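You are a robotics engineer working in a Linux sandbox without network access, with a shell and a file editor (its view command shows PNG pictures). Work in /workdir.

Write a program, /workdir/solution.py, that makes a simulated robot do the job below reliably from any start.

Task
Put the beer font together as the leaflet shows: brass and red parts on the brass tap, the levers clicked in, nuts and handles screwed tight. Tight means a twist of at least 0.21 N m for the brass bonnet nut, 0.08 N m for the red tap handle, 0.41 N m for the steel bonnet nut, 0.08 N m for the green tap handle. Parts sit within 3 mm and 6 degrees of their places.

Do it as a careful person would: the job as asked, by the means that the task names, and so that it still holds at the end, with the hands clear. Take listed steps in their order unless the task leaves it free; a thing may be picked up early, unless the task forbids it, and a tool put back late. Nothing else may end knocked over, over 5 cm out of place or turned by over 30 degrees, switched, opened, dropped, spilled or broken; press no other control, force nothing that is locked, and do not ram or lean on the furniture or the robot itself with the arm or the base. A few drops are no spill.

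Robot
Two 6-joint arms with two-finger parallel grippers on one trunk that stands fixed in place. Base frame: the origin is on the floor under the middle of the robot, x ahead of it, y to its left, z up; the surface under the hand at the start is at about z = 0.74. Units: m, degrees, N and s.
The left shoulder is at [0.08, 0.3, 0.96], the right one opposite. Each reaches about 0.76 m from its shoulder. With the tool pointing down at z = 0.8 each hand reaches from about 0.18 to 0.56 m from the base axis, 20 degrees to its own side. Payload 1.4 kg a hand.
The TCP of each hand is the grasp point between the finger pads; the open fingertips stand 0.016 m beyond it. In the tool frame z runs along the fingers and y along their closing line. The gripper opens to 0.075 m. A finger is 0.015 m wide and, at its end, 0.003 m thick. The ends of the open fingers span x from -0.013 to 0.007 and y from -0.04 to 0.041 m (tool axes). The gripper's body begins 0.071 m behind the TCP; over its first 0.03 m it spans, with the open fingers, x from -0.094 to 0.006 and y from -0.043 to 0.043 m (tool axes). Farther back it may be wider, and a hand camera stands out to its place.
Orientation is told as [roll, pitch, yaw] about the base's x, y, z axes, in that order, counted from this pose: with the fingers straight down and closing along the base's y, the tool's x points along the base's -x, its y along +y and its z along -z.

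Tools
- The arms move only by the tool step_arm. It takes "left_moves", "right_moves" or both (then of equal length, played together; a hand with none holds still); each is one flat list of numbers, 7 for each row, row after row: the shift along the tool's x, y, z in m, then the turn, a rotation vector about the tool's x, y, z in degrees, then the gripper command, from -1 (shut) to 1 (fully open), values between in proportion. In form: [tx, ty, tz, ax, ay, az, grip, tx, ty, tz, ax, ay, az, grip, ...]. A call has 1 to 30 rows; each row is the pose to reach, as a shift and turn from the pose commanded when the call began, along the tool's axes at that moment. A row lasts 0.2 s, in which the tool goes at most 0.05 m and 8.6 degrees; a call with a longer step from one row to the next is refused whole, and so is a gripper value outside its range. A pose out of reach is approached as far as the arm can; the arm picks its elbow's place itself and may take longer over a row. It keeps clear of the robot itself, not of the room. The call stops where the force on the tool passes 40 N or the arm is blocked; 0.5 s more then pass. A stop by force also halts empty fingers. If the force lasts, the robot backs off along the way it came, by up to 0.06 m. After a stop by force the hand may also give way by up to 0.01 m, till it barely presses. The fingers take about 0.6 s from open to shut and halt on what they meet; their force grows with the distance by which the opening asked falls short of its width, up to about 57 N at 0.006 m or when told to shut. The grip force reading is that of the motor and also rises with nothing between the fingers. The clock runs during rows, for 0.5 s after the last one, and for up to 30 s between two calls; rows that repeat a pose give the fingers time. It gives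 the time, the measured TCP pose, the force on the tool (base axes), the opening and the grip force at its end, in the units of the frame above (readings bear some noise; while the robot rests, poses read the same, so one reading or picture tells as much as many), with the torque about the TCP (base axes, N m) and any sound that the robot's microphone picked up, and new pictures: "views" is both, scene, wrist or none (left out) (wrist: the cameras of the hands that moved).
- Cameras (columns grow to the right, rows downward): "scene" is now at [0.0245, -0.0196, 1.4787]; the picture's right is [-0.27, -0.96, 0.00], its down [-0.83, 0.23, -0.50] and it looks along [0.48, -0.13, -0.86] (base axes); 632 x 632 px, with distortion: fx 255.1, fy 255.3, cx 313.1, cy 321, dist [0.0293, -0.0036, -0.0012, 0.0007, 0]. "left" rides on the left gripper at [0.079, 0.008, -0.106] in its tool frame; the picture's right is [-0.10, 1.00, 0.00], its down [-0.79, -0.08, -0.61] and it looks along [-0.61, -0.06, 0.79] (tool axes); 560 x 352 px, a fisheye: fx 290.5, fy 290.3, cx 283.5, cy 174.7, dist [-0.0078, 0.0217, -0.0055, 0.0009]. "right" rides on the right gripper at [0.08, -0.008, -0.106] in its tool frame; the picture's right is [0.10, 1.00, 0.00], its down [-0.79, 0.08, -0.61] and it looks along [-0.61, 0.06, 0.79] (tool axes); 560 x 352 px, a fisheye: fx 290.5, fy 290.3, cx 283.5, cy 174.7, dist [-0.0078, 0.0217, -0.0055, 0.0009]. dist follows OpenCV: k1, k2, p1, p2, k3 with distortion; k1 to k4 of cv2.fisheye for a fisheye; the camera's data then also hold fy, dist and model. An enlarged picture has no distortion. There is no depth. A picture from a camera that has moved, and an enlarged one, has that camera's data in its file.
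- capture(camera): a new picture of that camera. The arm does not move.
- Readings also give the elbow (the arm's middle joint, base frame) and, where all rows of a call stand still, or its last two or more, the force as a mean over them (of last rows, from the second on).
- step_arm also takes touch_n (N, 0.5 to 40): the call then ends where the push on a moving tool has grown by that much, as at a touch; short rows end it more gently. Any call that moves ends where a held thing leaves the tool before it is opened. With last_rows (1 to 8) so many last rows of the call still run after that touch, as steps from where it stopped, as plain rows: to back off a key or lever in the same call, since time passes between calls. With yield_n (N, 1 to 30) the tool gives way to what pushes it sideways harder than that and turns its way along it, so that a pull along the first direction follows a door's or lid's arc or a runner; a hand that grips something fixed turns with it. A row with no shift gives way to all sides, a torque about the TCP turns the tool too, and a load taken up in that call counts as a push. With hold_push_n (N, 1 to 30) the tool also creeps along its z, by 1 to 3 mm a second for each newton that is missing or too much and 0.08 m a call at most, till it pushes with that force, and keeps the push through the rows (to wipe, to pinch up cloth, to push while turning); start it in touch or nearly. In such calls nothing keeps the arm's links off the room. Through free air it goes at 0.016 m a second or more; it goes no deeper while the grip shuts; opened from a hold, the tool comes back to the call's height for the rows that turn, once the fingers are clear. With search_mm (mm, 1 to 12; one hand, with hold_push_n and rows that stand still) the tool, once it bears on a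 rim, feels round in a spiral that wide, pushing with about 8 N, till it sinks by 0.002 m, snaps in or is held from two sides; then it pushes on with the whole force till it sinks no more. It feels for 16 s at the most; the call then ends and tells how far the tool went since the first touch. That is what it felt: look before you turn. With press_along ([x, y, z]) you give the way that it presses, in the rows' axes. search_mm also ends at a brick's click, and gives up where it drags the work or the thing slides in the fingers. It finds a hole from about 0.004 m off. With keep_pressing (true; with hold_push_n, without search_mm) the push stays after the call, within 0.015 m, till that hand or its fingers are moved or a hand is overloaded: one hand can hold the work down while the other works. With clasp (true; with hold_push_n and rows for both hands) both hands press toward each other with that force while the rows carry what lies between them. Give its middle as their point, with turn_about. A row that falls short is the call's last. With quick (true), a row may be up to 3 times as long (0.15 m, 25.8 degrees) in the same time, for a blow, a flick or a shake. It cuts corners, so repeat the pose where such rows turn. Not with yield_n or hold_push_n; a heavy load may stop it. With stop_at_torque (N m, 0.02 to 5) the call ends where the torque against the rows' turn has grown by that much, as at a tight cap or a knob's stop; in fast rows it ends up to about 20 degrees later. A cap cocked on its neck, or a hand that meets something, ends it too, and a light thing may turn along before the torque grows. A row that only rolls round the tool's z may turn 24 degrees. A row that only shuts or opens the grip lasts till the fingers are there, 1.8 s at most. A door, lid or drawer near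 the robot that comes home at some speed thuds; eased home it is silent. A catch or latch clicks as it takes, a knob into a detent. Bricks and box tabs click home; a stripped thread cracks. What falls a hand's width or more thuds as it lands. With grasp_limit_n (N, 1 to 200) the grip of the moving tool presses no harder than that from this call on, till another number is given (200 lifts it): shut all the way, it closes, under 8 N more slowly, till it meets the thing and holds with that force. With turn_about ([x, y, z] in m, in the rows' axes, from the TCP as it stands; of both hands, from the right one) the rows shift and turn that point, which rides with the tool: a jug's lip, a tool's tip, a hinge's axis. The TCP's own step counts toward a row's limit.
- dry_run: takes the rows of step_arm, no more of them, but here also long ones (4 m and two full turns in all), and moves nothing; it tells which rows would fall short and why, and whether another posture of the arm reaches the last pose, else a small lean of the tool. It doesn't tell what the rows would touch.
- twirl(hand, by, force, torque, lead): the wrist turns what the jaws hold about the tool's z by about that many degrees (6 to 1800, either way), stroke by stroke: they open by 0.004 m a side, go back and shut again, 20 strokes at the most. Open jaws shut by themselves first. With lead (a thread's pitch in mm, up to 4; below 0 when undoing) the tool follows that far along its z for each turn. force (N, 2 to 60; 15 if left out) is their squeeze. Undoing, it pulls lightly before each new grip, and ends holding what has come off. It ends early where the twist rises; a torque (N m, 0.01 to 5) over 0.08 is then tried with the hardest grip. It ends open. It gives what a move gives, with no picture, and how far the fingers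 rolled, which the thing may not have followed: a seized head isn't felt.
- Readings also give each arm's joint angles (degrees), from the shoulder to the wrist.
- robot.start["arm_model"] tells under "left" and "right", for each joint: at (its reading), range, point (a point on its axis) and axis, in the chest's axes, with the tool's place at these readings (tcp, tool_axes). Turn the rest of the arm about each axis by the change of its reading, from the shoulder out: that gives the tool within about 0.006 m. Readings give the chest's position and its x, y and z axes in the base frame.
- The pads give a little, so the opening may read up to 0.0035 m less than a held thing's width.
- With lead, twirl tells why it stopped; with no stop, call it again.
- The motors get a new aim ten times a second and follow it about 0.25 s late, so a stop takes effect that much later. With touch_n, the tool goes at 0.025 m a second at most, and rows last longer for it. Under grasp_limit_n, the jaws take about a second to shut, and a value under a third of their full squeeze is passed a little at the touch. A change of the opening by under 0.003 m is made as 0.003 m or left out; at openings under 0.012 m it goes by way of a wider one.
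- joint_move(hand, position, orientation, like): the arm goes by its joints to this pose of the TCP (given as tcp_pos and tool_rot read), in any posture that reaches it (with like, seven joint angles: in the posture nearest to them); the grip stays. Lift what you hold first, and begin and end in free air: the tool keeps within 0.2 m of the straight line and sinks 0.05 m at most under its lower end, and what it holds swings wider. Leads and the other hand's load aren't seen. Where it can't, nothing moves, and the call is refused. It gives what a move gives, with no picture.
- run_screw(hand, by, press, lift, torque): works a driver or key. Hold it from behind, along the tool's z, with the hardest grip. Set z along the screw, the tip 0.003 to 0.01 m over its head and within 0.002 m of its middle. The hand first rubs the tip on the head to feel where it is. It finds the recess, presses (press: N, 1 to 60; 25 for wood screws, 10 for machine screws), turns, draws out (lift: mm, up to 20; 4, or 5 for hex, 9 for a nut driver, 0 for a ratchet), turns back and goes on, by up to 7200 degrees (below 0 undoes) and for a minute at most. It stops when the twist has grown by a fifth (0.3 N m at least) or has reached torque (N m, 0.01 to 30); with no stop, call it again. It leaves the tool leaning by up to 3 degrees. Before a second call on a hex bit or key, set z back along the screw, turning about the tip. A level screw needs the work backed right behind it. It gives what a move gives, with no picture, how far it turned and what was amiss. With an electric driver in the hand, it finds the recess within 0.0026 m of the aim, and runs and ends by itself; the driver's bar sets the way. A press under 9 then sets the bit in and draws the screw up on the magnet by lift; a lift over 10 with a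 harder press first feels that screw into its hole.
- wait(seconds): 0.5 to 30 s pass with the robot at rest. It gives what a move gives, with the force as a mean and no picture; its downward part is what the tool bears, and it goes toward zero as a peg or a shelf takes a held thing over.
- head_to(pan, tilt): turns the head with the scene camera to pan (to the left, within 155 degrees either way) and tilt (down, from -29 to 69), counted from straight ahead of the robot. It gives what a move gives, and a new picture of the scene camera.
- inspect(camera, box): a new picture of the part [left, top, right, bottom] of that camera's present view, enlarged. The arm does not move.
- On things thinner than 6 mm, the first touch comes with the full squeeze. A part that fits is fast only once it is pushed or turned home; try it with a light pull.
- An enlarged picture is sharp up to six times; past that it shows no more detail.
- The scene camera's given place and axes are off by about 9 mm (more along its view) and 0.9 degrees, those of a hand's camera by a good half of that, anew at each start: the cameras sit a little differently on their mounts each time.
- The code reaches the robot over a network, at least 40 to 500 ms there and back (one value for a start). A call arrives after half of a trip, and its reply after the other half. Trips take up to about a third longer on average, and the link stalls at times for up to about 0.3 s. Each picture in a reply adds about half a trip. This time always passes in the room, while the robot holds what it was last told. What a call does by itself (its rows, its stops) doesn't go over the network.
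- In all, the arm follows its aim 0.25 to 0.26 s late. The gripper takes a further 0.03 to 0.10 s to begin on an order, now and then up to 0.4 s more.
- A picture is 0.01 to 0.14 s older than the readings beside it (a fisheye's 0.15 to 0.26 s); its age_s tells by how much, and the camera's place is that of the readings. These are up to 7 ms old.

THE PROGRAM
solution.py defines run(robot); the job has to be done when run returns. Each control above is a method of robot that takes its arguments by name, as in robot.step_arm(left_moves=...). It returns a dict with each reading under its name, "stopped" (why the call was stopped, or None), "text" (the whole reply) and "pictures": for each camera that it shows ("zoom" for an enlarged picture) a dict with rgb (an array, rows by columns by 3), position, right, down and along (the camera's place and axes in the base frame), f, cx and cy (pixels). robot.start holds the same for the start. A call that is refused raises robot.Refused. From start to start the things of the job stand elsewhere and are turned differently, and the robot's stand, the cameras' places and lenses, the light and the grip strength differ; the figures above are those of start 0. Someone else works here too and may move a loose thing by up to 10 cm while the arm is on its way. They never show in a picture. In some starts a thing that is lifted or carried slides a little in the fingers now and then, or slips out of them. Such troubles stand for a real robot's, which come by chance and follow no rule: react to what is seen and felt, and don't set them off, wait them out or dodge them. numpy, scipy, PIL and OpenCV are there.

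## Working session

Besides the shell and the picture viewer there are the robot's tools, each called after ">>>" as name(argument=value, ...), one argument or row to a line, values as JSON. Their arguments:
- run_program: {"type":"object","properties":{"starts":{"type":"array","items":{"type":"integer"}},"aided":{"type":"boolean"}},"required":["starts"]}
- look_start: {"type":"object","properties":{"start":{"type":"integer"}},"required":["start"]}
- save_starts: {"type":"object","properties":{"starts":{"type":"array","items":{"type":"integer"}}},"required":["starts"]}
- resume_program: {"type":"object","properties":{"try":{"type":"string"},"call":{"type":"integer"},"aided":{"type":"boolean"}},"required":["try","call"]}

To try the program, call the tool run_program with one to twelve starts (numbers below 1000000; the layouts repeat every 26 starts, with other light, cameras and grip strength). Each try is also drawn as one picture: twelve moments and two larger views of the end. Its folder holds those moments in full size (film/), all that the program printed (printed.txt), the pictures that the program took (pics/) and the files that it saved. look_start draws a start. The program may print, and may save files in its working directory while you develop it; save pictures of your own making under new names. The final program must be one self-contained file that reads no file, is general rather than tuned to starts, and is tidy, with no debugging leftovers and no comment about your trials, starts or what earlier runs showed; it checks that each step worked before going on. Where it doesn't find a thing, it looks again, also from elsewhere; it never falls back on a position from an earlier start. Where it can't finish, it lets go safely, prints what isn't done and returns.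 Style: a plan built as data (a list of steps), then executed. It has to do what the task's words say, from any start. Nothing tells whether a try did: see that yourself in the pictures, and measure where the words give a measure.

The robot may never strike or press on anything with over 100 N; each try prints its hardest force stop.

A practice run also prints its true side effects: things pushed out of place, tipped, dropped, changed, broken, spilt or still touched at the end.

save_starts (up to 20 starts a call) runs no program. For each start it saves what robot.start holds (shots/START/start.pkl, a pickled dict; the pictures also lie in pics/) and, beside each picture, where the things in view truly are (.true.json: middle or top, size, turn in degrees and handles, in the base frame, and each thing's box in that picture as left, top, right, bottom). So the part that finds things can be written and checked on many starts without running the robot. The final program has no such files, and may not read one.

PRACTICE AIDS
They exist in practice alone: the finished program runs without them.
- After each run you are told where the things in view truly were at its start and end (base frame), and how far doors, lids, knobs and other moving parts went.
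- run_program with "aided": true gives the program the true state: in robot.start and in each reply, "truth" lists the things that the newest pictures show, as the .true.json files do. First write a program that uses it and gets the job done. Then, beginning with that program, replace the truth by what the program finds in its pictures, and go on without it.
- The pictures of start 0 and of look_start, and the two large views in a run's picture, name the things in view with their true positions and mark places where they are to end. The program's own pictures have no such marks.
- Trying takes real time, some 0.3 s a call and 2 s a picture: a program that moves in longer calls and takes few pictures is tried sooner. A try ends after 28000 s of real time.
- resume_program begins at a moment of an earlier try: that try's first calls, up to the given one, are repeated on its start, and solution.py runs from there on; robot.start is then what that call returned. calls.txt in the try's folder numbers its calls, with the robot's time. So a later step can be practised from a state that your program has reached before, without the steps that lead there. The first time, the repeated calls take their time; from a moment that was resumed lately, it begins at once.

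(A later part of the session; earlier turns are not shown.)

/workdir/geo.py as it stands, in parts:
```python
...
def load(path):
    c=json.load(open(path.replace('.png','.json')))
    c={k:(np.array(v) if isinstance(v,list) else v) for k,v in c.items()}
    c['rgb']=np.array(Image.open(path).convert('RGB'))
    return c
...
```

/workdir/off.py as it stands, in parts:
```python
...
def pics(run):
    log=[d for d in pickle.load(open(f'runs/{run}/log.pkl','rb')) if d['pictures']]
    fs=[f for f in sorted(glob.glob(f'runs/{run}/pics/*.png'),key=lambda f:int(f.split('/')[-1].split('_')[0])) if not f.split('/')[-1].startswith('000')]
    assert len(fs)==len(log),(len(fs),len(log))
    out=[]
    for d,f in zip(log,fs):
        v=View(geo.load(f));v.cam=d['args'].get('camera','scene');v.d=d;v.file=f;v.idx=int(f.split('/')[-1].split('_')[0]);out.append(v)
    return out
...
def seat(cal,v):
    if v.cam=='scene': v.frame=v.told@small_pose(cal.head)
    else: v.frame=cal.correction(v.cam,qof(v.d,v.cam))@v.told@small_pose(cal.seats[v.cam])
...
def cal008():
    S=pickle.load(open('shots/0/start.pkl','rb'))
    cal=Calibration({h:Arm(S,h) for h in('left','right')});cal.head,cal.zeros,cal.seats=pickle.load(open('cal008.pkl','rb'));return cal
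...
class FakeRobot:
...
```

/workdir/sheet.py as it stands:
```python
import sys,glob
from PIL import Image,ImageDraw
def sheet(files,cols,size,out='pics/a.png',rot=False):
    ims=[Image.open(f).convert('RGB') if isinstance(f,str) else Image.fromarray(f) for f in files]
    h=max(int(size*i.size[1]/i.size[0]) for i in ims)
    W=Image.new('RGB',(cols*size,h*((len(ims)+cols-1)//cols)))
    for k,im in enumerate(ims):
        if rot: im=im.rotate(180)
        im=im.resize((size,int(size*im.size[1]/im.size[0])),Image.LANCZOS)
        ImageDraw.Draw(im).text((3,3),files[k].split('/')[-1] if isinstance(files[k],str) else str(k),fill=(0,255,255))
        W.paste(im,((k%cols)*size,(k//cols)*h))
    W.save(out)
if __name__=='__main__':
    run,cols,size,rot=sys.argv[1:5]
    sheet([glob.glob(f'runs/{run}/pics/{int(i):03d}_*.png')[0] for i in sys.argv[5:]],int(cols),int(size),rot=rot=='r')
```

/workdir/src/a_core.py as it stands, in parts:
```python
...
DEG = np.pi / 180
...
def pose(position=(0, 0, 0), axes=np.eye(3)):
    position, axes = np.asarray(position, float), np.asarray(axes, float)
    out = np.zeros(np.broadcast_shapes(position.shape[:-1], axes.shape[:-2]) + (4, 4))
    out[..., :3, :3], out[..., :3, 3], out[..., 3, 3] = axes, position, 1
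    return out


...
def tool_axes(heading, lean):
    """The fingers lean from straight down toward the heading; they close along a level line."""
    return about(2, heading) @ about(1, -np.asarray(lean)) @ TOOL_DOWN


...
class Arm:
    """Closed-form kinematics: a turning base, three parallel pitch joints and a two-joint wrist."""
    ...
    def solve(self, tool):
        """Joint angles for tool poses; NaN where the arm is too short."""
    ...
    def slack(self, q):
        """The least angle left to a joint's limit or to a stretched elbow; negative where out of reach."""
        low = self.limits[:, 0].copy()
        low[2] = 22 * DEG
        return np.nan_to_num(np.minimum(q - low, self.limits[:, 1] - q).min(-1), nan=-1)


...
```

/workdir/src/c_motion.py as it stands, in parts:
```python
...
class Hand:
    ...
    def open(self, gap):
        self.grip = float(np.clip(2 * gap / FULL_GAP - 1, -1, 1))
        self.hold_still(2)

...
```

```bash
cd /workdir; cat src/d_vision.py src/e_models.py dev.py
```

```text
# ---------------------------------------------------------------------------------------------- shapes and their edges

class Lathe:
    """A turned body about the z axis of a frame, from its cross-section: (radius, height) corners in millimetres."""
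    GRID = 0.1 * MM

    def __init__(self, corners, frame=np.eye(4), smooth=()):
        self.corners, self.frame, self.smooth = np.array(corners, float) * MM, frame, smooth
        self.low = self.corners[:, 1].min() - 5 * self.GRID
        cells = np.round((self.corners - [0, self.low]) / self.GRID).astype(np.int32)
        section = cv2.fillPoly(np.zeros(cells.max(0)[::-1] + 6, np.uint8), [cells], 1)
        self.section = cv2.erode(section, np.ones((5, 5), np.uint8)) > 0

    def contains(self, points):
        local = apply(inverse(self.frame), points)
        column, row = np.hypot(local[:, 0], local[:, 1]) / self.GRID, (local[:, 2] - self.low) / self.GRID
        return self.section[np.clip(row, 0, len(self.section) - 1).astype(int), np.minimum(column, self.section.shape[1] - 1).astype(int)]

    def edges(self, eye, spacing):
        """Points and tangents along the rims and along the outline that an eye sees."""
        x, y, z = apply(inverse(self.frame), eye)
        points, tangents = [], []
        for k, (radius, height) in enumerate(self.corners):
            if radius and k not in self.smooth:
                a = np.linspace(0, 2 * np.pi, int(2 * np.pi * radius / spacing) + 1, endpoint=False)
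                points.append(np.c_[radius * np.cos(a), radius * np.sin(a), height + 0 * a])
                tangents.append(np.c_[-np.sin(a), np.cos(a), 0 * a])
        for (r0, z0), (r1, z1) in zip(self.corners, self.corners[1:]):
            cosine = (r0 + (z - z0) * (r1 - r0) / (z1 - z0)) / max(np.hypot(x, y), 1e-9) if z1 > z0 and r0 else 2
            for a in np.arctan2(y, x) + np.arccos(cosine) * np.array([1, -1]) if abs(cosine) < 1 else ():
                ends = np.array([[r * np.cos(a), r * np.sin(a), h] for r, h in ((r0, z0), (r1, z1))])
                points.append(dots(*ends, spacing))
                tangents.append(unit(ends[1] - ends[0]) + 0 * points[-1])
        return apply(self.frame, np.concatenate(points)), np.concatenate(tangents) @ self.frame[:3, :3].T


class Brick:
    """A box between two corners in millimetres."""

    def __init__(self, low, high):
        self.low, self.high = np.multiply(low, MM), np.multiply(high, MM)

    def contains(self, points):
        return ((points > self.low + 0.2 * MM) & (points < self.high - 0.2 * MM)).all(-1)

    def edges(self, eye, spacing):
        corners = np.array(list(itertools.product(*zip(self.low, self.high))))
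        pairs = [(a, b) for a, b in itertools.combinations(corners, 2) if (a != b).sum() == 1]
        points = [dots(a, b, spacing) for a, b in pairs]
        return np.concatenate(points), np.concatenate([unit(b - a) + 0 * p for (a, b), p in zip(pairs, points)])


def dots(start, end, spacing):
    count = int(round(np.linalg.norm(end - start) / spacing))
    return start + (np.arange(count)[:, None] + 0.5) / max(count, 1) * (end - start)


def hidden(points, eye, contains, reach=0.15):
    """Which points an eye can't see because a body is in between."""
    steps = np.linspace(0, 1, 36) ** 1.7 * reach
    probes = points[:, None] + unit(eye - points)[:, None] * steps[:, None]
    return contains(probes.reshape(-1, 3)).reshape(len(points), -1).any(1)


def visible_edges(shape, eye, spacing, cover=()):
    """The edges of a shape (a list of pieces) that neither itself nor the covering pieces hide."""
    points, tangents = map(np.concatenate, zip(*(piece.edges(eye, spacing) for piece in shape)))
    seen = ~hidden(points, eye, lambda probes: np.any([piece.contains(probes) for piece in (*shape, *cover)], 0))
    return points[seen], tangents[seen]


def edge_field(view, blur):
    """For each pixel how surely an edge passes close by, as a vector with twice the angle of its normal."""
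    if not view.fields:
        light = cv2.GaussianBlur(np.log(view.rgb.astype(np.float32) + 12), (0, 0), 1.1)
        gx, gy = cv2.Sobel(light, -1, 1, 0) / 8, cv2.Sobel(light, -1, 0, 1) / 8
        tensor = np.dstack([(gx * gx - gy * gy).mean(-1), (2 * gx * gy).mean(-1)])
        power = np.linalg.norm(tensor, axis=-1) + 1e-9
        ridge = (power / cv2.dilate(power, np.ones((3, 3), np.uint8))) ** 2
        view.fields[0] = tensor * (ridge / (power + 0.025 ** 2))[..., None]
    level = max(0.7, 2 ** (round(2 * np.log2(blur)) / 2))
    if level not in view.fields:
        spread = cv2.GaussianBlur(view.fields[0], (0, 0), level) * np.hypot(level, 0.7) * 1.4
        view.fields[level] = spread / np.maximum(np.linalg.norm(spread, axis=-1, keepdims=True), 1)
    return view.fields[level]


def agreement(view, points, tangents, frames, blur):
    """For each pose and edge point, from -1 to 1, how well the picture shows that edge; blur is in metres."""
    places = apply(frames, points)
    pixels = view.project(places)
    way = unit(view.project(places + 0.3 * MM * tangents @ np.swapaxes(frames[..., :3, :3], -1, -2)) - pixels)
    scale = view.focal[0] / np.median(np.linalg.norm(places - view.position, axis=-1))
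    values = sample(edge_field(view, blur * scale), pixels)
    return view.inside(pixels, 2) * (values[..., 0] * (way[..., 1] ** 2 - way[..., 0] ** 2) - 2 * values[..., 1] * way[..., 0] * way[..., 1])


class Match:
    """Scores poses of a shape against pictures; what is visible is settled once, at a nearby pose."""

    def __init__(self, views, shape, frame, spacing, cover=()):
        self.sights = []
        for view in views:
            points, tangents = visible_edges(shape, apply(inverse(frame), view.position), spacing, cover)
            places = apply(frame, points)
            seen = view.inside(view.project(places), 4) & ~screened(view.screens, places, view.position)
            if seen.sum() >= 8:
                self.sights.append((view, points[seen], tangents[seen]))

    def score(self, frames, blur):
        return sum(agreement(*sight, frames, blur).mean(-1) for sight in self.sights) / max(len(self.sights), 1) + 0 * frames[..., 0, 0]


def moved(frame, centre, changes):
    """A pose shifted and turned about one of its points by each row of six numbers, in base axes."""
    changes = np.asarray(changes, float)
    return shifted(turned(frame, apply(frame, centre), rotation(changes[..., 3:])), changes[..., :3])


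def fit(views, shape, frame, freedom, centre=(0, 0, 0), blurs=(1.5 * MM, 0.6 * MM, 0.2 * MM), spacing=1.5 * MM, cover=(), pull=0.004):
    """The pose near a guess at which a shape's edges fit the pictures best, and its score.

    Each row of freedom is one way in which the guess may be off, at its usual size.
    """
    random, freedom = np.random.default_rng(0), np.atleast_2d(freedom)
    best, spread = np.zeros(len(freedom)), np.eye(len(freedom))
    for stage, blur in enumerate(blurs):
        match = Match(views, shape, moved(frame, centre, best @ freedom), spacing, cover)
        for turn in range(5):
            tries = random.multivariate_normal(best, spread, 90 if stage or turn else 150 * len(freedom))
            tries[0] = best
            scores = match.score(moved(frame, centre, tries @ freedom), blur)
            order = np.argsort(pull * (tries ** 2).sum(1) - scores)
            best, score = tries[order[0]], scores[order[0]]
            offsets = tries[order[:14]] - best
            spread = 0.25 * spread * (turn > 0 or stage > 0) + offsets.T @ offsets / 14 + 1e-6 * np.eye(len(best))
    return moved(frame, centre, best @ freedom), float(score)


def freedom(shift=(0, 0, 0), turn=(0, 0, 0), axes=np.eye(3)):
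    """Rows for fit: shifts in millimetres along the given axes and turns in degrees about them."""
    rows = np.diag(np.r_[np.multiply(shift, MM), np.multiply(turn, DEG)]) @ np.kron(np.eye(2), axes.T)
    return rows[abs(rows).sum(1) > 0]


# ---------------------------------------------------------------------------------------------- the parts

def at_mm(x=0, y=0, z=0, axis=UP):
    return along(np.array([x, y, z]) * MM, axis) if axis is not UP else pose(np.array([x, y, z]) * MM)


FORWARD, LEFT = np.eye(3)[:2]
SHAPES = {
    'nut': [Lathe([(12.3, 0), (16, 0), (16, 17), (15, 18), (5.2, 18), (5.2, 15), (12.3, 15)])],
    'collar': [Lathe([(5.1, 0), (10.5, 0), (10.5, 7.5), (9, 10), (5.7, 10), (5.1, 9.4)], smooth=[2])],
    'ring': [Lathe([(5.1, 0), (11, 0), (11, 4.6), (10.6, 5), (5.8, 5), (5.1, 4.3)], smooth=[3])],
    'lever': [Lathe([(0, 0), (4.8, 0), (7.5, 3.5), (7.5, 13.5), (3.8, 16), (3.8, 42), (4.2, 42.1), (4.2, 54), (0, 54)], smooth=[2, 3, 4, 5])],
    'handle': [Lathe([(4.2, 0), (8.5, 0), (8.5, 16), (14, 82), (13.5, 89), (11, 93.5), (7, 95), (0, 95), (0, 14), (4.2, 14)], smooth=[3, 4, 5, 9])],
    'badge': [Lathe([(0, -3), (26.5, -3), (31, -3), (31, 3), (0, 3)], at_mm(z=52, axis=FORWARD)), Brick((-2, -12, 0), (2, 12, 24))],
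}
NECK = Lathe([(7.8, -31), (12.8, -31), (12.8, -15), (11.7, -15), (11.7, -1), (10.8, 0), (9, 0), (7.8, -1)], smooth=[0, 1, 3, 4])
SOCKET = Brick((-6, -15.5, -17), (6, 15.5, 0))

# ---- dev helpers
import pickle
np.set_printoptions(precision=1,suppress=True,linewidth=200)
LOG=[];TRUTH={}
_call=Link.call
def _logged(self,control,**a):
    r=_call(self,control,**a)
    d={k:v for k,v in self.readings.items() if k not in('pictures','arm_model')}
    d['pictures']={c:{k:v for k,v in p.items() if k!='rgb'} for c,p in r.get('pictures',{}).items()}
    d['call']=control;d['args']=a;d['n']=len(LOG)+1;LOG.append(d)
    return r
Link.call=_logged
def savelog(): pickle.dump(LOG,open('log.pkl','wb'))
def thing(link,name,near=None):
    c=[t for t in link.readings.get('truth',[]) if t['name']==name]
    if near is not None: c.sort(key=lambda t:np.linalg.norm(np.array(t['centre'])-near))
    return c[0] if c else None
def tell(link,name,near=None):
    t=thing(link,name,near);print('     truth',name,t and (t['centre'],t['yaw'],t['tilt'],t['foot_top_z']));return t
def show(h,tag='',ref=np.zeros(3)):
    r=h.link.readings;T=h.tool
    print(len(LOG),tag,(T[:3,3]-ref)*1000,'F',h.reading('contact_force'),'T',np.round(h.reading('wrist_torque'),2).tolist(),'gap %.1f'%(h.gap*1000),h.reading('gripper_force'),(r['stopped'] or '')[:90],sound(r))
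def sound(r): return ' '.join(l for l in r['text'].split('\n') if not l.startswith(('left_','right_','clock','chest','head pan','left joints','right joints','stopped in')))[:300]
def rig(robot,k=0):
    S=pickle.load(open(f'/workdir/shots/{k}/start.pkl','rb'))
    cal=Calibration({h:Arm(S,h) for h in('left','right')});cal.head,cal.zeros,cal.seats=pickle.load(open(f'/workdir/cals/{k}.pkl','rb'))
    link=Link(robot);now=link.readings;link.readings=dict(S)
    hands={h:Hand(link,h,cal) for h in cal.arms};link.readings={**S,**now}
    for h in hands.values(): h.grip=1.0 if h.gap>0.07 else 2*h.gap/0.075-1 if h.reading('gripper_force')<3 else -1;h.aim=h.read
    return link,hands['left'],hands['right']
def font0(centre=(0.487,-0.082,0.979)):
    F=pose(centre);S=[block(pose([0,0,TABLE]),(-300,-1500,-100),(1500,1500,0)),block(F,(-112,-133,-240),(125,117,-215)),rod(F,(88,0,-240),(88,0,-31),30),rod(F,(88,-80,-31),(88,80,-31),34)]
    for y in(60,-60):
        S+=[rod(F,(-13,y,-31),(60,y,-31),14),rod(F,(-20,y,-37),(-35,y,-55),8),rod(F,(-35,y,-55),(-41,y,-75),8),block(F,(-12,y-12,-31),(12,y+12,0),5),block(F,(81,y-16,-5),(95,y+16,16))]
    return S
def goto(h,T,solids,gap=None,load=None):
    way=h.route(T,h.gap if gap is None else gap,solids,load)
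    if way is None: raise Trouble('no route')
    r=h.follow(way)
    if r['stopped']: raise Trouble('stopped '+r['stopped'])
def run(robot):
    try: main(robot)
    finally: savelog()
def lying(c,yaw,tilt,h):
    a=np.array([np.cos(yaw*DEG)*np.sin(tilt*DEG),np.sin(yaw*DEG)*np.sin(tilt*DEG),np.cos(tilt*DEG)]);return along(np.array(c)-a*h*MM,a)
def across(v,p): return along(p,p-v.position)[:3,:3]
def dump(name,ims):
    from PIL import Image
    Image.fromarray(np.concatenate(ims,1)).save(name+'.png')
def draw2(v,items,size=520):
    im=(255*(v.rgb/255.)**0.75).astype(np.uint8)
    for (shape,frame),c in zip(items,((0,255,255),(255,0,255),(255,255,0))):
        p,t=visible_edges(shape,apply(inverse(frame),v.position),1.5*MM);p=apply(frame,p);p=p[~screened(v.screens,p,v.position)]
        for u in v.project(p): cv2.circle(im,tuple(int(x) for x in np.round(u*16)),10,c,-1,cv2.LINE_AA,4)
    if im.shape[0]==560: im=im[::-1,::-1]
    return cv2.resize(im,(size,size),interpolation=cv2.INTER_AREA)
def bench0():
    return font0()+[block(pose([0.437,0.181,0.74],about(2,5*DEG)),(-25,-40,0),(25,100,30)),block(pose([0.437,0.181,0.74],about(2,5*DEG)),(-5,-31,0),(5,31,100)),block(pose([0.334,0.182,0.74],about(2,-10*DEG)),(-25,-78,0),(25,78,16)),
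      block(pose([0.524,-0.444,0.74],about(2,-2*DEG)),(-25,-40,0),(25,100,30)),block(pose([0.524,-0.444,0.74],about(2,-2*DEG)),(-5,-31,0),(5,31,100)),block(pose([0.432,-0.369,0.74],about(2,4*DEG)),(-25,-78,0),(25,78,16))]
def observe(h,head,target,TF,shape,held,name,centre,half=0.04):
    """returns pose of the held part relative to where the target is modelled"""
    mid=(TF[:3,3]+apply(h.tool@held,centre))/2
    a=h.look(mid,half);F,s=fit([a],target,TF,freedom((4,4,0),axes=across(a,TF[:3,3])),blurs=(2*MM,0.8*MM,0.25*MM),pull=0.002)
    d=TF[:3,3]-F[:3,3];tool=shifted(h.tool,d);a.frame=shifted(a.frame,d);a.screens=h.screens(tool)[:5]
    b=head.look(mid,0.06);b.screens=h.screens(tool)
    G,s2=fit([b],target,TF,freedom((2,2,0),axes=across(b,TF[:3,3])),blurs=(1*MM,0.4*MM));b.frame=shifted(b.frame,TF[:3,3]-G[:3,3])
    P,s3=fit([a,b],shape,tool@held,freedom((2,2,2),(2,2,0)),centre,blurs=(1.2*MM,0.5*MM,0.2*MM),pull=0.002)
    print(name,'hand shift',d*1000,'head shift',(TF-G)[:3,3]*1000,'scores %.2f %.2f %.2f'%(s,s2,s3),'part',apply(inverse(TF),P[:3,3])*1000,'axis deg',P[:3,2]/DEG*[1,1,0])
    dump(name,[draw2(v,[(target,TF),(shape,P)]) for v in(a,b)])
    return P
```

```bash
cd /workdir; cat src/b_calib.py; cat off.py; cat e6.py e7.py
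```

```text
# ---------------------------------------------------------------------------------------------- calibration

CAMERA_SLACK = np.array([2.5 * MM, 2.5 * MM, 5 * MM, 0.35 * DEG, 0.35 * DEG, 0.35 * DEG])
HEAD_SLACK = 1.8 * CAMERA_SLACK
JOINT_SLACK = 3 * DEG
GEAR_PLAY = np.radians([0.15, 0.08, 0.08, 0.12, 0.15, 0.2])
FINGERTIP = np.array([6.0, 1.2, 16.0]) * MM


class BenchMap:
    """The head camera's pictures laid flat on a level plane: x grows upward, y to the left."""

    def __init__(self, views, low, high, step, height=TABLE):
        self.views, self.high, self.step, self.height = views, np.asarray(high, float), step, height
        rows, columns = ((self.high - low) / step).astype(int)
        self.points = self.place(np.stack(np.meshgrid(np.arange(columns), np.arange(rows)), -1))
        total, weight = np.zeros((rows, columns, 3), np.float32), np.zeros((rows, columns), np.float32)
        for view in views:
            pixels = view.project(self.points).astype(np.float32)
            share = np.clip(np.minimum(pixels, view.size - 1 - pixels).min(-1), 0, 20).astype(np.float32) * (view.focal[0] / 1000) ** 4
            total += cv2.remap(cv2.GaussianBlur(view.rgb, (0, 0), max(0.3, 0.6 * step * view.focal[0])), pixels, None, cv2.INTER_LINEAR) * share[..., None]
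            weight += share
        self.seen = weight > 0
        self.rgb = (total / np.maximum(weight, 1e-6)[..., None]).astype(np.float32)

    def place(self, pixels):
        flat = self.high - self.step * np.asarray(pixels)[..., ::-1]
        return np.concatenate([flat, np.full_like(flat[..., :1], self.height)], -1)

    def pixel(self, points):
        return ((self.high - np.asarray(points)[..., :2]) / self.step)[..., ::-1]


def grain(rgb):
    grey = np.log(rgb.astype(np.float32).mean(-1) + 10)
    return cv2.GaussianBlur(grey, (0, 0), 1.0) - cv2.GaussianBlur(grey, (0, 0), 6)


def looks_like_wood(rgb):
    red, green, blue = np.moveaxis(rgb.astype(np.float32) + 1, -1, 0)
    return (red > 45) & (red > 1.25 * blue) & (green > 0.45 * red) & (green < red)


def match_grain(bench, view, radius, frame):
    """Pixels of a hand camera's picture and the places on the bench map that show the same wood."""
    offset = bench.points - frame[:3, 3]
    near = (offset @ frame[:3, 2] > 0.03) & (np.linalg.norm(offset, axis=-1) < 0.5)
    pixels = np.full(near.shape + (2,), -10, np.float32)
    pixels[near] = view.project(bench.points[near], frame)
    flat = cv2.remap(view.rgb, pixels, None, cv2.INTER_LINEAR)
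    half, pitch = (24, 16) if radius > 10 else (16, 14)
    clean = cv2.blur(looks_like_wood(flat).astype(np.float32), (2 * half + 9, 2 * half + 9)) > 0.96
    mine, theirs = grain(flat), cv2.copyMakeBorder(grain(bench.rgb), *[radius] * 4, cv2.BORDER_CONSTANT)
    seen, places = [], []
    for row, column in half + pitch * np.argwhere(clean[half:-half:pitch, half:-half:pitch]):
        score = cv2.matchTemplate(theirs[row - half:row + half + 2 * radius + 1, column - half:column + half + 2 * radius + 1],
                                  mine[row - half:row + half + 1, column - half:column + half + 1], cv2.TM_CCOEFF_NORMED)
        _, best, _, (i, j) = cv2.minMaxLoc(score)
        if best > 0.55 and 0 < i < 2 * radius and 0 < j < 2 * radius:
            seen.append(pixels[row, column])
            places.append([column - radius + i + summit(score[j, i - 1:i + 2]), row - radius + j + summit(score[j - 1:j + 2, i])])
    return np.reshape(seen, (-1, 2)), bench.place(np.reshape(places, (-1, 2)))


def summit(three):
    """Where the parabola through three evenly spaced values peaks, counted from the middle one."""
    before, middle, after = np.moveaxis(three, -1, 0)
    return np.clip(0.5 * (before - after) / np.minimum(before + after - 2 * middle, -1e-9), -0.5, 0.5)


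def sight_bench(bench, view):
    """Matches between a hand camera's picture and the bench map that agree on one camera pose, or None."""
    change, slack = np.zeros(6), np.array([0.02] * 3 + [0.08] * 3)
    for radius, scales in ((36, (12, 4)), (9, (1.5,)), (4, (0.7,))):
        seen, places = match_grain(bench, view, radius, view.frame @ small_pose(change))
        if len(seen) < 15:
            return None
        for scale in scales:
            fit = least_squares(lambda x: np.r_[(view.project(places, view.frame @ small_pose(x)) - seen).ravel(), x / slack],
                                change, loss='cauchy', f_scale=scale, x_scale=slack)
            change = fit.x
    good = np.flatnonzero(np.linalg.norm(fit.fun[:-6].reshape(-1, 2), axis=1) < 1.0)
    if len(good) < max(30, 0.5 * len(seen)):
        return None
    good = good[np.linspace(0, len(good) - 1, min(len(good), 70)).astype(int)]
    head = bench.views[0].frame
    return seen[good], unit(places[good] - head[:3, 3]) @ head[:3, :3]


def fingertips(gap):
    return FINGERTIP * np.array([[1, 1, 1], [1, -1, 1]]) + np.array([[0, gap / 2, 0], [0, -gap / 2, 0]])


def sight_fingertips(views, tool, gap):
    """The pixels of both fingertips, from pictures that differ only in what lies behind them."""
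    view = views[-1]
    light = cv2.GaussianBlur(np.max([v.rgb.astype(np.float32).mean(-1) for v in views], 0), (0, 0), 0.8)
    pixels = np.stack(np.meshgrid(*map(np.arange, view.size)), -1)
    found = []
    for tip in fingertips(gap):
        guess, root = view.project(apply(tool, [tip, tip - [0, 0, 0.02]]))
        way, scale = unit(guess - root), view.focal[0] / 0.14
        window = np.linalg.norm(pixels - guess, axis=-1) < 0.016 * scale
        dark, bright = np.percentile(light[window], [4, 60])
        labels, count = ndimage.label(window & (light < (dark + bright) / 2))
        if not count or bright < 1.5 * dark:
            return None
        finger = pixels[labels == 1 + np.argmax(np.bincount(labels.ravel())[1:])]
        length = finger @ way
        end = finger[length > length.max() - 1.0 * MM * scale]
        if np.ptp(end @ [way[1], -way[0]]) > 4 * MM * scale:
            return None
        found.append(end.mean(0) + way * (length.max() - (end @ way).mean()))
    return np.array(found)


class Calibration:
    """What is wrong in the readings: the joints' zeros and the seats of the three cameras."""

    def __init__(self, arms):
        self.arms = arms
        self.head = np.zeros(6)
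        self.zeros = {side: np.zeros(6) for side in arms}
        self.seats = {side: np.zeros(6) for side in arms}
        self.bench_sights, self.finger_sights = [], []

    def error(self, side, q):
        """By how much the joints stand off their readings."""
        return self.zeros[side]

    def correction(self, side, q, extra=0):
        """The pose that takes what rides on the hand from where it is read to where it is."""
        arm = self.arms[side]
        return arm.forward(q + self.error(side, q) + extra) @ inverse(arm.forward(q))

    def fit(self, head_told):
        """Adjust all to the sights so far; returns the root mean square miss in pixels."""
        sides = list(self.arms)
        slack = np.concatenate([HEAD_SLACK] + [np.r_[[JOINT_SLACK] * 6, CAMERA_SLACK]] * 2 + [GEAR_PLAY] * len(self.bench_sights))

        def misses(x):
            self.head, *rest = (x * slack).reshape(-1, 6)
            self.zeros, self.seats = dict(zip(sides, rest[0:4:2])), dict(zip(sides, rest[1:4:2]))
            head, out = head_told @ small_pose(self.head), []
            for (side, q, view, seen, rays), play in zip(self.bench_sights, rest[4:]):
                frame = self.correction(side, q, play) @ view.told @ small_pose(self.seats[side])
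                out.append((view.project(at_height(head[:3, 3], rays @ head[:3, :3].T, TABLE), frame) - seen).ravel() / 0.6)
            for side, view, tips, seen in self.finger_sights:
                out.append((view.project(tips, view.told @ small_pose(self.seats[side])) - seen).ravel() / 1.0)
            return np.concatenate(out + [x])

        start = np.concatenate([self.head] + [np.r_[self.zeros[s], self.seats[s]] for s in sides] + [np.zeros(6 * len(self.bench_sights))])
        left = misses(least_squares(misses, start / slack, loss='soft_l1', f_scale=2, ftol=1e-4).x)
        self.plays = left[-len(slack):][30:].reshape(-1, 6) * GEAR_PLAY
        return 0.6 * np.sqrt(np.mean(left[:-len(slack)] ** 2))
# offline helpers
import pickle,glob,json,time
from PIL import Image
for _f in sorted(glob.glob('/workdir/src/[a-x]_*.py')): exec(compile(open(_f).read(),_f,'exec'))
import geo,kin
from sheet import sheet
np.set_printoptions(precision=2,suppress=True,linewidth=200)
def pics(run):
    log=[d for d in pickle.load(open(f'runs/{run}/log.pkl','rb')) if d['pictures']]
    fs=[f for f in sorted(glob.glob(f'runs/{run}/pics/*.png'),key=lambda f:int(f.split('/')[-1].split('_')[0])) if not f.split('/')[-1].startswith('000')]
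    assert len(fs)==len(log),(len(fs),len(log))
    out=[]
    for d,f in zip(log,fs):
        v=View(geo.load(f));v.cam=d['args'].get('camera','scene');v.d=d;v.file=f;v.idx=int(f.split('/')[-1].split('_')[0]);out.append(v)
    return out
def qof(d,h): return np.radians(d[h+'_joint angles'])[Arm.JOINTS]
def toolof(d,h): return pose(d[h+'_tcp_pos'],kin.rot_from_rpy(d[h+'_tool_rot']))
def seat(cal,v):
    if v.cam=='scene': v.frame=v.told@small_pose(cal.head)
    else: v.frame=cal.correction(v.cam,qof(v.d,v.cam))@v.told@small_pose(cal.seats[v.cam])
def plane_img(v,origin,ex,ey,xr,yr,res,grid=10):
    """warp view to plane; x to right, y up; ranges in mm"""
    xs=np.arange(xr[0],xr[1],res);ys=np.arange(yr[1],yr[0],-res)
    P=np.asarray(origin)+MM*(xs[None,:,None]*np.asarray(ex)+ys[:,None,None]*np.asarray(ey))
    im=cv2.remap(v.rgb,v.project(P).astype(np.float32),None,cv2.INTER_CUBIC)
    im=(255*(im/255.)**0.7).astype(np.uint8);ov=im.copy()
    for x in range(int(np.ceil(xr[0]/grid))*grid,int(xr[1]),grid):
        u=int(round((x-xr[0])/res));cv2.line(ov,(u,0),(u,len(ys)),(0,255,255) if x else (255,0,255),1)
    for y in range(int(np.ceil(yr[0]/grid))*grid,int(yr[1]),grid):
        u=int(round((yr[1]-y)/res));cv2.line(ov,(0,u),(len(xs),u),(0,255,255) if y else (255,0,255),1)
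    im=cv2.addWeighted(im,0.7,ov,0.3,0)
    k=max(1,int(np.ceil(28*res/grid)))*grid
    for x in range(int(np.ceil(xr[0]/k))*k,int(xr[1]),k): cv2.putText(im,str(x),(int((x-xr[0])/res)-8,len(ys)-3),0,0.35,(0,0,255),1)
    for y in range(int(np.ceil(yr[0]/k))*k,int(yr[1]),k): cv2.putText(im,str(y),(2,int((yr[1]-y)/res)+3),0,0.35,(0,0,255),1)
    return im
def save(ims,cols,name='pics/a.png'):
    h=max(i.shape[0] for i in ims);w=max(i.shape[1] for i in ims)
    W=np.zeros((h*(-(-len(ims)//cols)),w*cols,3),np.uint8)
    for k,i in enumerate(ims): W[(k//cols)*h:(k//cols)*h+i.shape[0],(k%cols)*w:(k%cols)*w+i.shape[1]]=i
    Image.fromarray(W).save(name)
def cal008():
    S=pickle.load(open('shots/0/start.pkl','rb'))
    cal=Calibration({h:Arm(S,h) for h in('left','right')});cal.head,cal.zeros,cal.seats=pickle.load(open('cal008.pkl','rb'));return cal
def truth(run):
    T={}
    for d in pickle.load(open(f'runs/{run}/log.pkl','rb')):
        for t in d.get('truth',[]):
            n=t['name']
            if n=='white bearing ring': n=('brass' if t['centre'][1]>0 else 'steel')+' ring'
            T.setdefault(n,t)
    return T
class FakeRobot:
    def __init__(s,k=0): s.start=pickle.load(open(f'shots/{k}/start.pkl','rb'))
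exec(open('/workdir/dev.py').read().replace('Link.call=_logged',''))
np.set_printoptions(precision=2,suppress=True,linewidth=200)
def draw(v,shape,frame,spacing=1*MM,half=None,size=420,cover=(),centre=None,rot=None):
    p,t=visible_edges(shape,apply(inverse(frame),v.position),spacing,cover);px=v.project(apply(frame,p))
    c=(px.min(0)+px.max(0))/2;r=np.ptp(px,axis=0).max()/2*1.2 if half is None else half
    k=size/(2*r);M=np.array([[k,0,size/2-k*c[0]],[0,k,size/2-k*c[1]]])
    if getattr(v,'cam','scene')!='scene': M=np.array([[-k,0,size/2+k*c[0]],[0,-k,size/2+k*c[1]]])
    im=cv2.warpAffine(v.rgb,M,(size,size),flags=cv2.INTER_CUBIC);im=(255*(im/255.)**0.75).astype(np.uint8)
    for u in px@M[:,:2].T+M[:,2]: cv2.circle(im,tuple(int(x) for x in np.round(u*16)),10,(0,255,255),-1,cv2.LINE_AA,4)
    return im
def label(im,t): cv2.putText(im,t,(3,12),0,0.42,(255,255,255),1,cv2.LINE_AA);return im
def main(robot):
    link,L,R=rig(robot);S=bench0();h=R
    link.call('joint_move',hand='left',position=[0.25,0.55,1.0],orientation=[0,0,50]);head=Head(link,L.calibration)
    P=lying([0.3386,-0.4735,0.746],-37,94,27)
    c=apply(P,[0,0,0.038]);A=tool_axes(-37*DEG,0);G=pose(c-A@[0,0,0.0125],A)
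    h.open(0.03);goto(h,shifted(G,UP*0.03),S);h.settle(shifted(G,UP*0.03))
    v=h.look(apply(P,[0,0,0.027]),0.04);P,s=fit([v],SHAPES['lever'],P,freedom((3,3,0),(0,0,3)),(0,0,0.027));print(apply(P,[0,0,0.027])*1000,s)
    c=apply(P,[0,0,0.038]);G=pose([c[0],c[1],TABLE+0.016],A)
    h.settle(shifted(G,UP*0.012));show(h,'above',G[:3,3])
    h.move(shifted(G,-UP*0.008),step=0.002,touch_n=4);show(h,'touch',G[:3,3])
    h.move(shifted(h.tool,UP*0.001));show(h,'back',G[:3,3])
    h.squeeze(30);show(h,'grip',G[:3,3]);held=inverse(h.tool)@P
    v=h.look(apply(P,[0,0,0.027]),0.04);dump('grip',[draw2(v,[(SHAPES['lever'],P)])]);tell(link,'steel tap lever')
    h.move(shifted(h.tool,UP*0.06));show(h,'lift')
    N=pose([0.485,-0.143,0.98]);T=pose(N[:3,3]+[0,0,0.008+0.038],tool_axes(45*DEG,90*DEG))@pose([0,0,-0.0125])
    goto(h,shifted(T,UP*0.02),S);h.settle(T);show(h,'over',N[:3,3]);link.call('wait',seconds=0.5)
    for k in range(3):
        P=observe(h,head,[NECK],N,SHAPES['lever'],held,f'obs{k}',(0,0,0.01));tell(link,'steel tap lever')
        h.move(shifted(h.tool,N[:3,3]+[0,0,0.005]-P[:3,3]));show(h,'moved',N[:3,3])
def main(robot):
    link,L,R=rig(robot);S=bench0();h=R
    N=pose([0.485,-0.143,0.98])
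    h.squeeze(40);show(h,'grip',N[:3,3]);T=h.tool
    for f in (3,6,9,12,16,20,24):
        r=h.follow([T]*4,push=[0,0,-f,0,0,0]);show(h,f'push {f}',N[:3,3]);tell(link,'steel tap lever')
        q=h.arm.solve(h.read);print('     dq',(q-h.arm.solve(h.aim))/DEG,'tau',np.round(h.arm.jacobian(q[None])[0].T@np.r_[h.reading('contact_force'),h.reading('wrist_torque')],2).tolist())
    h.follow([T]);show(h,'relax',N[:3,3]);tell(link,'steel tap lever')
    h.follow([T]*3,push=[0,0,3,0,0,0]);show(h,'pull',N[:3,3]);tell(link,'steel tap lever')
    h.follow([T]);h.open(0.03);h.move(h.tool@pose([0,0,-0.03]));tell(link,'steel tap lever')
```

View /workdir/start0/pics/000_scene.png

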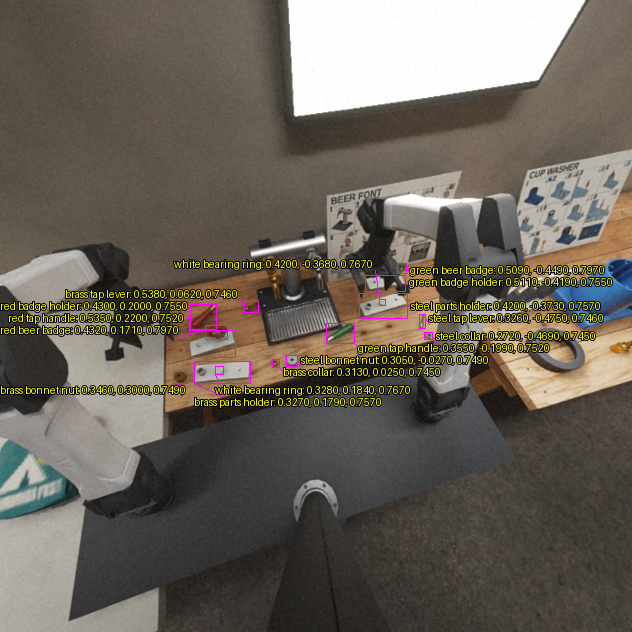

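```bash
cd /workdir; ls runs | tr '\n' ' '; ls pics | tr '\n' ' '; cat runs/014_start0/calls.txt | cut -c1-150 | tail -20; ls runs/014_start0 runs/014_start0/film; cat shots/0/pics/*scene*.true.json | python3 -c "
import json,sys
d=json.load(sys.stdin)
for t in (d if isinstance(d,list) else d.get('things',d)): print(t)
" | cut -c1-330
```

```text
002_start1 003_start0 005_start0 006_start0 007_start1 007_start2 007_start3 007_start4 007_start5 007_start6 008_start0 009_start0 010_start10 010_start11 010_start12 010_start13 010_start14 010_start15 010_start30 010_start31 010_start32 010_start7 010_start8 010_start9 011_start0 012_start0 013_start0 014_start0 a.png all.png b.png ortho1.png ortho2.png ortho3.png ortho4.png ortho5.png ortho6.png 35 38.9 s step_arm
36 39.9 s step_arm
37 40.9 s step_arm
38 42.0 s step_arm
39 43.0 s step_arm
40 44.0 s step_arm
41 45.3 s step_arm
42 47.1 s step_arm
43 48.5 s step_arm
44 50.0 s step_arm
45 51.4 s step_arm
46 52.8 s step_arm
47 54.2 s step_arm
48 56.2 s step_arm
49 58.0 s step_arm
50 58.8 s step_arm
51 60.1 s step_arm
52 61.0 s step_arm
53 62.2 s step_arm
54 63.2 s step_arm
runs/014_start0:
calls.txt
film
film.png
log.pkl
printed.txt
solution.py

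runs/014_start0/film:
00_29s.png
01_35s.png
02_35s.png
03_40s.png
04_45s.png
05_45s.png
06_51s.png
07_51s.png
08_58s.png
09_63s.png
10_63s.png
11_63s.png
{'name': 'white bearing ring', 'centre': [0.328, 0.184, 0.767], 'size': [0.022, 0.022, 0.005], 'yaw': 79.0, 'tilt': 0, 'foot_top_z': [0.765, 0.77], 'box': [215, 366, 223, 374]}
{'name': 'brass collar', 'centre': [0.313, 0.025, 0.745], 'size': [0.021, 0.021, 0.01], 'yaw': 40.0, 'tilt': 0, 'foot_top_z': [0.74, 0.75], 'box': [272, 359, 279, 367]}
{'name': 'red beer badge', 'centre': [0.432, 0.171, 0.797], 'size': [0.062, 0.006, 0.083], 'yaw': -86.0, 'tilt': 0, 'foot_top_z': [0.756, 0.839], 'box': [205, 325, 227, 339]}
{'name': 'white bearing ring', 'centre': [0.42, -0.368, 0.767], 'size': [0.022, 0.022, 0.005], 'yaw': 93.0, 'tilt': 0, 'foot_top_z': [0.765, 0.77], 'box': [379, 299, 385, 305]}
{'name': 'steel collar', 'centre': [0.272, -0.469, 0.745], 'size': [0.021, 0.021, 0.01], 'yaw': -36.0, 'tilt': 0, 'foot_top_z': [0.74, 0.75], 'box': [424, 332, 432, 339]}
{'name': 'green beer badge', 'centre': [0.509, -0.449, 0.797], 'size': [0.062, 0.006, 0.083], 'yaw': -93.0, 'tilt': 0, 'foot_top_z': [0.756, 0.839], 'box': [397, 263, 406, 273]}
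{'name': 'brass tap lever', 'centre': [0.538, 0.062, 0.746], 'size': [0.015, 0.015, 0.054], 'yaw': 10.0, 'tilt': 94, 'foot_top_z': [0.735, 0.757], 'box': [244, 301, 258, 312]}
{'name': 'brass bonnet nut', 'centre': [0.346, 0.3, 0.749], 'size': [0.032, 0.032, 0.018], 'yaw': -43.0, 'tilt': 0, 'foot_top_z': [0.74, 0.758], 'box': [173, 371, 187, 383]}
{'name': 'red tap handle', 'centre': [0.535, 0.22, 0.752], 'size': [0.028, 0.028, 0.095], 'yaw': 13.0, 'tilt': 87, 'foot_top_z': [0.735, 0.77], 'box': [190, 304, 216, 329]}
{'name': 'steel tap lever', 'centre': [0.326, -0.475, 0.746], 'size': [0.015, 0.015, 0.054], 'yaw': -112.0, 'tilt': 94, 'foot_top_z': [0.735, 0.757], 'box': [419, 314, 425, 328]}
{'name': 'steel bonnet nut', 'centre': [0.305, -0.027, 0.749], 'size': [0.032, 0.032, 0.018], 'yaw': -13.0, 'tilt': 0, 'foot_top_z': [0.74, 0.758], 'box': [286, 355, 297, 366]}
{'name': 'green tap handle', 'centre': [0.355, -0.199, 0.752], 'size': [0.028, 0.028, 0.095], 'yaw': -176.0, 'tilt': 87, 'foot_top_z': [0.733, 0.771], 'box': [326, 323, 354, 343]}
{'name': 'steel parts holder', 'centre': [0.42, -0.373, 0.757], 'size': [0.156, 0.05, 0.034], 'yaw': -87.0, 'tilt': 0, 'foot_top_z': [0.74, 0.774], 'box': [359, 293, 407, 318]}
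{'name': 'red badge holder', 'centre': [0.43, 0.2, 0.755], 'size': [0.13, 0.05, 0.03], 'yaw': -86.0, 'tilt': 0, 'foot_top_z': [0.74, 0.77], 'box': [189, 330, 235, 357]}
{'name': 'brass parts holder', 'centre': [0.327, 0.179, 0.757], 'size': [0.156, 0.05, 0.034], 'yaw': -101.0, 'tilt': 0, 'foot_top_z': [0.74, 0.774], 'box': [194, 361, 250, 383]}
{'name': 'green badge holder', 'centre': [0.511, -0.419, 0.755], 'size': [0.13, 0.05, 0.03], 'yaw': -93.0, 'tilt': 0, 'foot_top_z': [0.74, 0.77], 'box': [365, 275, 405, 291]}
```

```bash
cd /workdir; cat > t10.py <<'E'
from off import *
V=pics('008_start0');cal=cal008()
for v in V: seat(cal,v)
print([(v.idx,v.cam,int(v.focal[0])) for v in V])
E
python3 t10.py; python3 - <<'E'
from PIL import Image
im=Image.open('/workdir/runs/014_start0/film.png');print(im.size)
E
```

```text
[(3, 'scene', 255), (4, 'scene', 1926), (5, 'scene', 1921), (6, 'scene', 1926), (7, 'scene', 1932), (8, 'scene', 1692), (9, 'scene', 1697), (10, 'scene', 1693), (11, 'scene', 1709), (12, 'scene', 1797), (15, 'left', 290), (19, 'left', 290), (22, 'left', 290), (26, 'left', 290), (29, 'left', 290), (33, 'left', 290), (36, 'left', 290), (39, 'left', 290), (43, 'left', 290), (45, 'left', 608), (48, 'left', 608), (50, 'left', 608), (51, 'left', 1750), (57, 'right', 290), (61, 'right', 290), (64, 'right', 290), (68, 'right', 290), (71, 'right', 290), (74, 'right', 290), (78, 'right', 290), (81, 'right', 290), (85, 'right', 290), (87, 'right', 608), (89, 'right', 608), (92, 'right', 608), (93, 'right', 1750), (99, 'scene', 914), (102, 'scene', 914), (106, 'scene', 914), (110, 'scene', 914), (115, 'left', 290), (116, 'left', 629), (120, 'left', 290), (121, 'left', 629), (124, 'left', 290), (125, 'left', 629), (129, 'left', 290), (130, 'left', 629), (134, 'right', 290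), (135, 'right', 629), (139, 'right', 290), (140, 'right', 629), (143, 'right', 290), (144, 'right', 629), (148, 'right', 290), (149, 'right', 629)]
(1280, 1000)
```

View /workdir/runs/014_start0/film.png

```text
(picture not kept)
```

```bash
cd /workdir; grep -v truth runs/014_start0/printed.txt | cut -c1-200 | head -24; cat > t10.py <<'E'
from off import *
S=FakeRobot().start;A={h:Arm(S,h) for h in('left','right')}
print(np.degrees(A['left'].limits).round().tolist(),A['left'].links,A['left'].reach,A['left'].base)
H=np.arange(-90,91,5)*DEG;Ls=np.arange(0,100,2.5)*DEG
for x in(0.478,0.528,0.578,0.628):
  for y in(-0.2,-0.1,-0.03,0.03,0.12):
    o=''
    for h in A:
      R=tool_axes(H[:,None],Ls[None]);T=pose(np.array([x,y,0.976+0.045])-R@np.array([.003,0,.011]),R)
      ok=A[h].slack(A[h].solve(T))>5*DEG
      if ok.any():
        j=np.flatnonzero(ok.any(0))[0];rg=lambda j:(H[ok[:,j]].min()/DEG,H[ok[:,j]].max()/DEG) if ok[:,j].any() else (0,0)
        o+=' %s minL %3.0f head %4.0f..%3.0f | L50 %4.0f..%3.0f L70 %4.0f..%3.0f L90 %4.0f..%3.0f;'%(h[0],Ls[j]/DEG,*rg(j),*rg(20),*rg(28),*rg(36))
    print(x,'%5.2f'%y,o)
E
python3 t10.py
```

```text
1 grip [-2.9 -9.2 12.2] F [-0.6  0.6 -0.4] T [-0.04, -0.02, 0.0] gap 7.7 44.4  
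2 push 3 [-3.1 -8.8 10.1] F [0.5 0.  5.6] T [0.02, -0.02, 0.0] gap 7.7 44.0  
     dq [ 0.1 -0.4 -0.5 -4.4  0.  -0. ] tau [-0.07, -2.31, -2.18, -1.16, 0.04, -0.01]
3 push 6 [-4.3 -9.8  6.3] F [3.3 2.  9.8] T [0.11, 0.11, 0.01] gap 7.7 44.1  heard: snap
     dq [ 0.2 -1.1 -0.5 -8.4  0.9  0.3] tau [0.39, -3.86, -4.29, -2.03, 0.09, 0.13]
4 push 9 [ -5.6 -10.    2.1] F [ 2.2  1.4 16.1] T [0.15, 0.18, -0.03] gap 7.7 44.4  
     dq [  0.1  -1.2  -0.8 -13.1   0.5   0.6] tau [0.25, -6.38, -6.15, -3.15, 0.05, 0.24]
5 push 12 [ -6.  -10.1  -3.2] F [ 6.5  4.3 20.2] T [0.19, 0.17, 0.04] gap 7.7 44.2  
     dq [  0.3  -1.6  -1.2 -16.8   1.1   0.7] tau [0.92, -8.05, -8.73, -4.24, 0.09, 0.24]
6 push 16 [ -5.7 -11.7   3.4] F [0.3 1.1 2.6] T [0.0, 0.07, 0.02] gap 7.9 32.4 stopped in row 4 (right hand): the arm was blocked; the commanded pose is now the measured stops so far: 1
     dq [0. 0. 0. 0. 0. 0.] tau [0.44, -0.99, -0.95, -0.48, -0.12, 0.08]
7 push 20 [ -7.9 -13.    1.6] F [-3.2 -1.7  4. ] T [0.07, 0.15, 0.0] gap 7.7 31.9 stopped in row 7 (right hand): the arm was blocked (hand on something outside); the comman stops so far: 2
     dq [0. 0. 0. 0. 0. 0.] tau [-0.27, -1.51, -0.43, -0.52, -0.16, 0.2]
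8 push 24 [-10.8 -16.1   2.3] F [5.7 5.8 0.4] T [0.12, -0.02, -0.06] gap 7.7 31.4 stopped in row 5 (right hand): the force on the tool passed its limit at 41 N (the reading stops so far: 3, the hardes
     dq [0. 0. 0. 0. 0. 0.] tau [1.57, -0.13, -1.72, -0.41, -0.05, 0.11]
9 relax [ -7.3 -10.8   2.5] F [-20.4 -17.1   5.3] T [-0.01, -0.23, -0.08] gap 7.7 32.1  stops so far: 3, the hardest at 41 N
10 pull [ -6.7 -10.1   4.5] F [-25.4 -20.1  -1.7] T [-0.12, -0.25, -0.03] gap 7.7 32.1  stops so far: 3, the hardest at 41 N
[[-148.0, 173.0], [-88.0, 118.0], [2.0, 175.0], [-88.0, 88.0], [2.0, 178.0], [-118.0, 118.0]] [array([ 0.02, -0.  ,  0.04]), array([0.  , 0.  , 0.26]), array([ 0.24, -0.  ,  0.06]), array([ 0.  ,  0.  , -0.07])] [0.04 0.   0.17] [0.06 0.3  0.92]
0.478 -0.20  l minL  58 head  -65..-35 | L50    0..  0 L70  -90..-10 L90  -90.. 10; r minL  18 head  -10.. 35 | L50  -55.. 80 L70  -55.. 80 L90  -45.. 70;
0.478 -0.10  l minL  42 head  -60..-30 | L50  -80.. -5 L70  -90.. 15 L90  -90.. 20; r minL  22 head    0.. 55 | L50  -40.. 90 L70  -45.. 90 L90  -35.. 85;
0.478 -0.03  l minL  32 head  -40..-40 | L50  -90.. 15 L70  -90.. 25 L90  -90.. 25; r minL  28 head   10.. 55 | L50  -30.. 90 L70  -35.. 90 L90  -25.. 90;
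0.478  0.03  l minL  28 head  -55..-10 | L50  -90.. 30 L70  -90.. 35 L90  -90.. 25; r minL  35 head   15.. 60 | L50  -15.. 90 L70  -25.. 90 L90  -25.. 90;
0.478  0.12  l minL  20 head  -40..-10 | L50  -90.. 45 L70  -90.. 45 L90  -80.. 35; r minL  45 head   30.. 60 | L50   15.. 75 L70  -10.. 90 L90  -20.. 90;
0.528 -0.20  l minL  63 head  -45..-45 | L50    0..  0 L70  -75..-20 L90  -90..  5; r minL  25 head  -15.. 40 | L50  -50.. 75 L70  -55.. 80 L90  -45.. 70;
0.528 -0.10  l minL  50 head  -55..-25 | L50  -55..-25 L70  -90.. 10 L90  -90.. 25; r minL  30 head    0.. 45 | L50  -35.. 85 L70  -45.. 90 L90  -35.. 85;
0.528 -0.03  l minL  40 head  -35..-35 | L50  -75..  5 L70  -90.. 25 L90  -90.. 25; r minL  35 head   15.. 45 | L50  -20.. 80 L70  -35.. 90 L90  -30.. 90;
0.528  0.03  l minL  35 head  -45..-15 | L50  -80.. 20 L70  -90.. 35 L90  -90.. 30; r minL  40 head   35.. 35 | L50   -5.. 75 L70  -25.. 90 L90  -25.. 90;
0.528  0.12  l minL  28 head  -40.. -5 | L50  -80.. 40 L70  -90.. 45 L90  -80.. 40; r minL  52 head   25.. 55 | L50    0..  0 L70   -5.. 90 L90  -20.. 90;
0.578 -0.20  l minL  72 head  -55..-35 | L50    0..  0 L70    0..  0 L90  -80.. -5; r minL  32 head   -5.. 25 | L50  -45.. 65 L70  -55.. 75 L90  -50.. 70;
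0.578 -0.10  l minL  58 head  -50..-25 | L50    0..  0 L70  -80..  5 L90  -90.. 25; r minL  38 head   10.. 30 | L50  -25.. 70 L70  -40.. 85 L90  -40.. 85;
0.578 -0.03  l minL  50 head  -50..-15 | L50  -50..-15 L70  -85.. 20 L90  -90.. 30; r minL  42 head   20.. 35 | L50  -10.. 65 L70  -30.. 85 L90  -35.. 90;
0.578  0.03  l minL  42 head  -35..-20 | L50  -65.. 10 L70  -85.. 30 L90  -90.. 35; r minL  50 head   15.. 50 | L50   15.. 50 L70  -20.. 85 L90  -30.. 90;
0.578  0.12  l minL  38 head  -40..  0 | L50  -70.. 30 L70  -80.. 45 L90  -80.. 45; r minL  60 head   25.. 50 | L50    0..  0 L70    5.. 75 L90  -15.. 90;
0.628 -0.20  l minL  85 head  -50..-30 | L50    0..  0 L70    0..  0 L90  -60..-20; r minL  42 head   -5.. 25 | L50  -30.. 50 L70  -50.. 70 L90  -55.. 75;
0.628 -0.10  l minL  65 head  -40..-30 | L50    0..  0 L70  -60..-10 L90  -80.. 10; r minL  48 head    5.. 35 | L50   -5.. 45 L70  -35.. 75 L90  -45.. 85;
0.628 -0.03  l minL  58 head  -40..-20 | L50    0..  0 L70  -70.. 10 L90  -90.. 30; r minL  52 head   10.. 40 | L50    0..  0 L70  -20.. 75 L90  -40.. 90;
0.628  0.03  l minL  52 head  -40..-10 | L50    0..  0 L70  -75.. 20 L90  -90.. 40; r minL  58 head   20.. 40 | L50    0..  0 L70  -10.. 70 L90  -30.. 90;
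0.628  0.12  l minL  45 head  -25..-10 | L50  -45.. 10 L70  -75.. 40 L90  -80.. 45; r minL  70 head   20.. 50 | L50    0..  0 L70   20.. 50 L90   -5.. 80;
```

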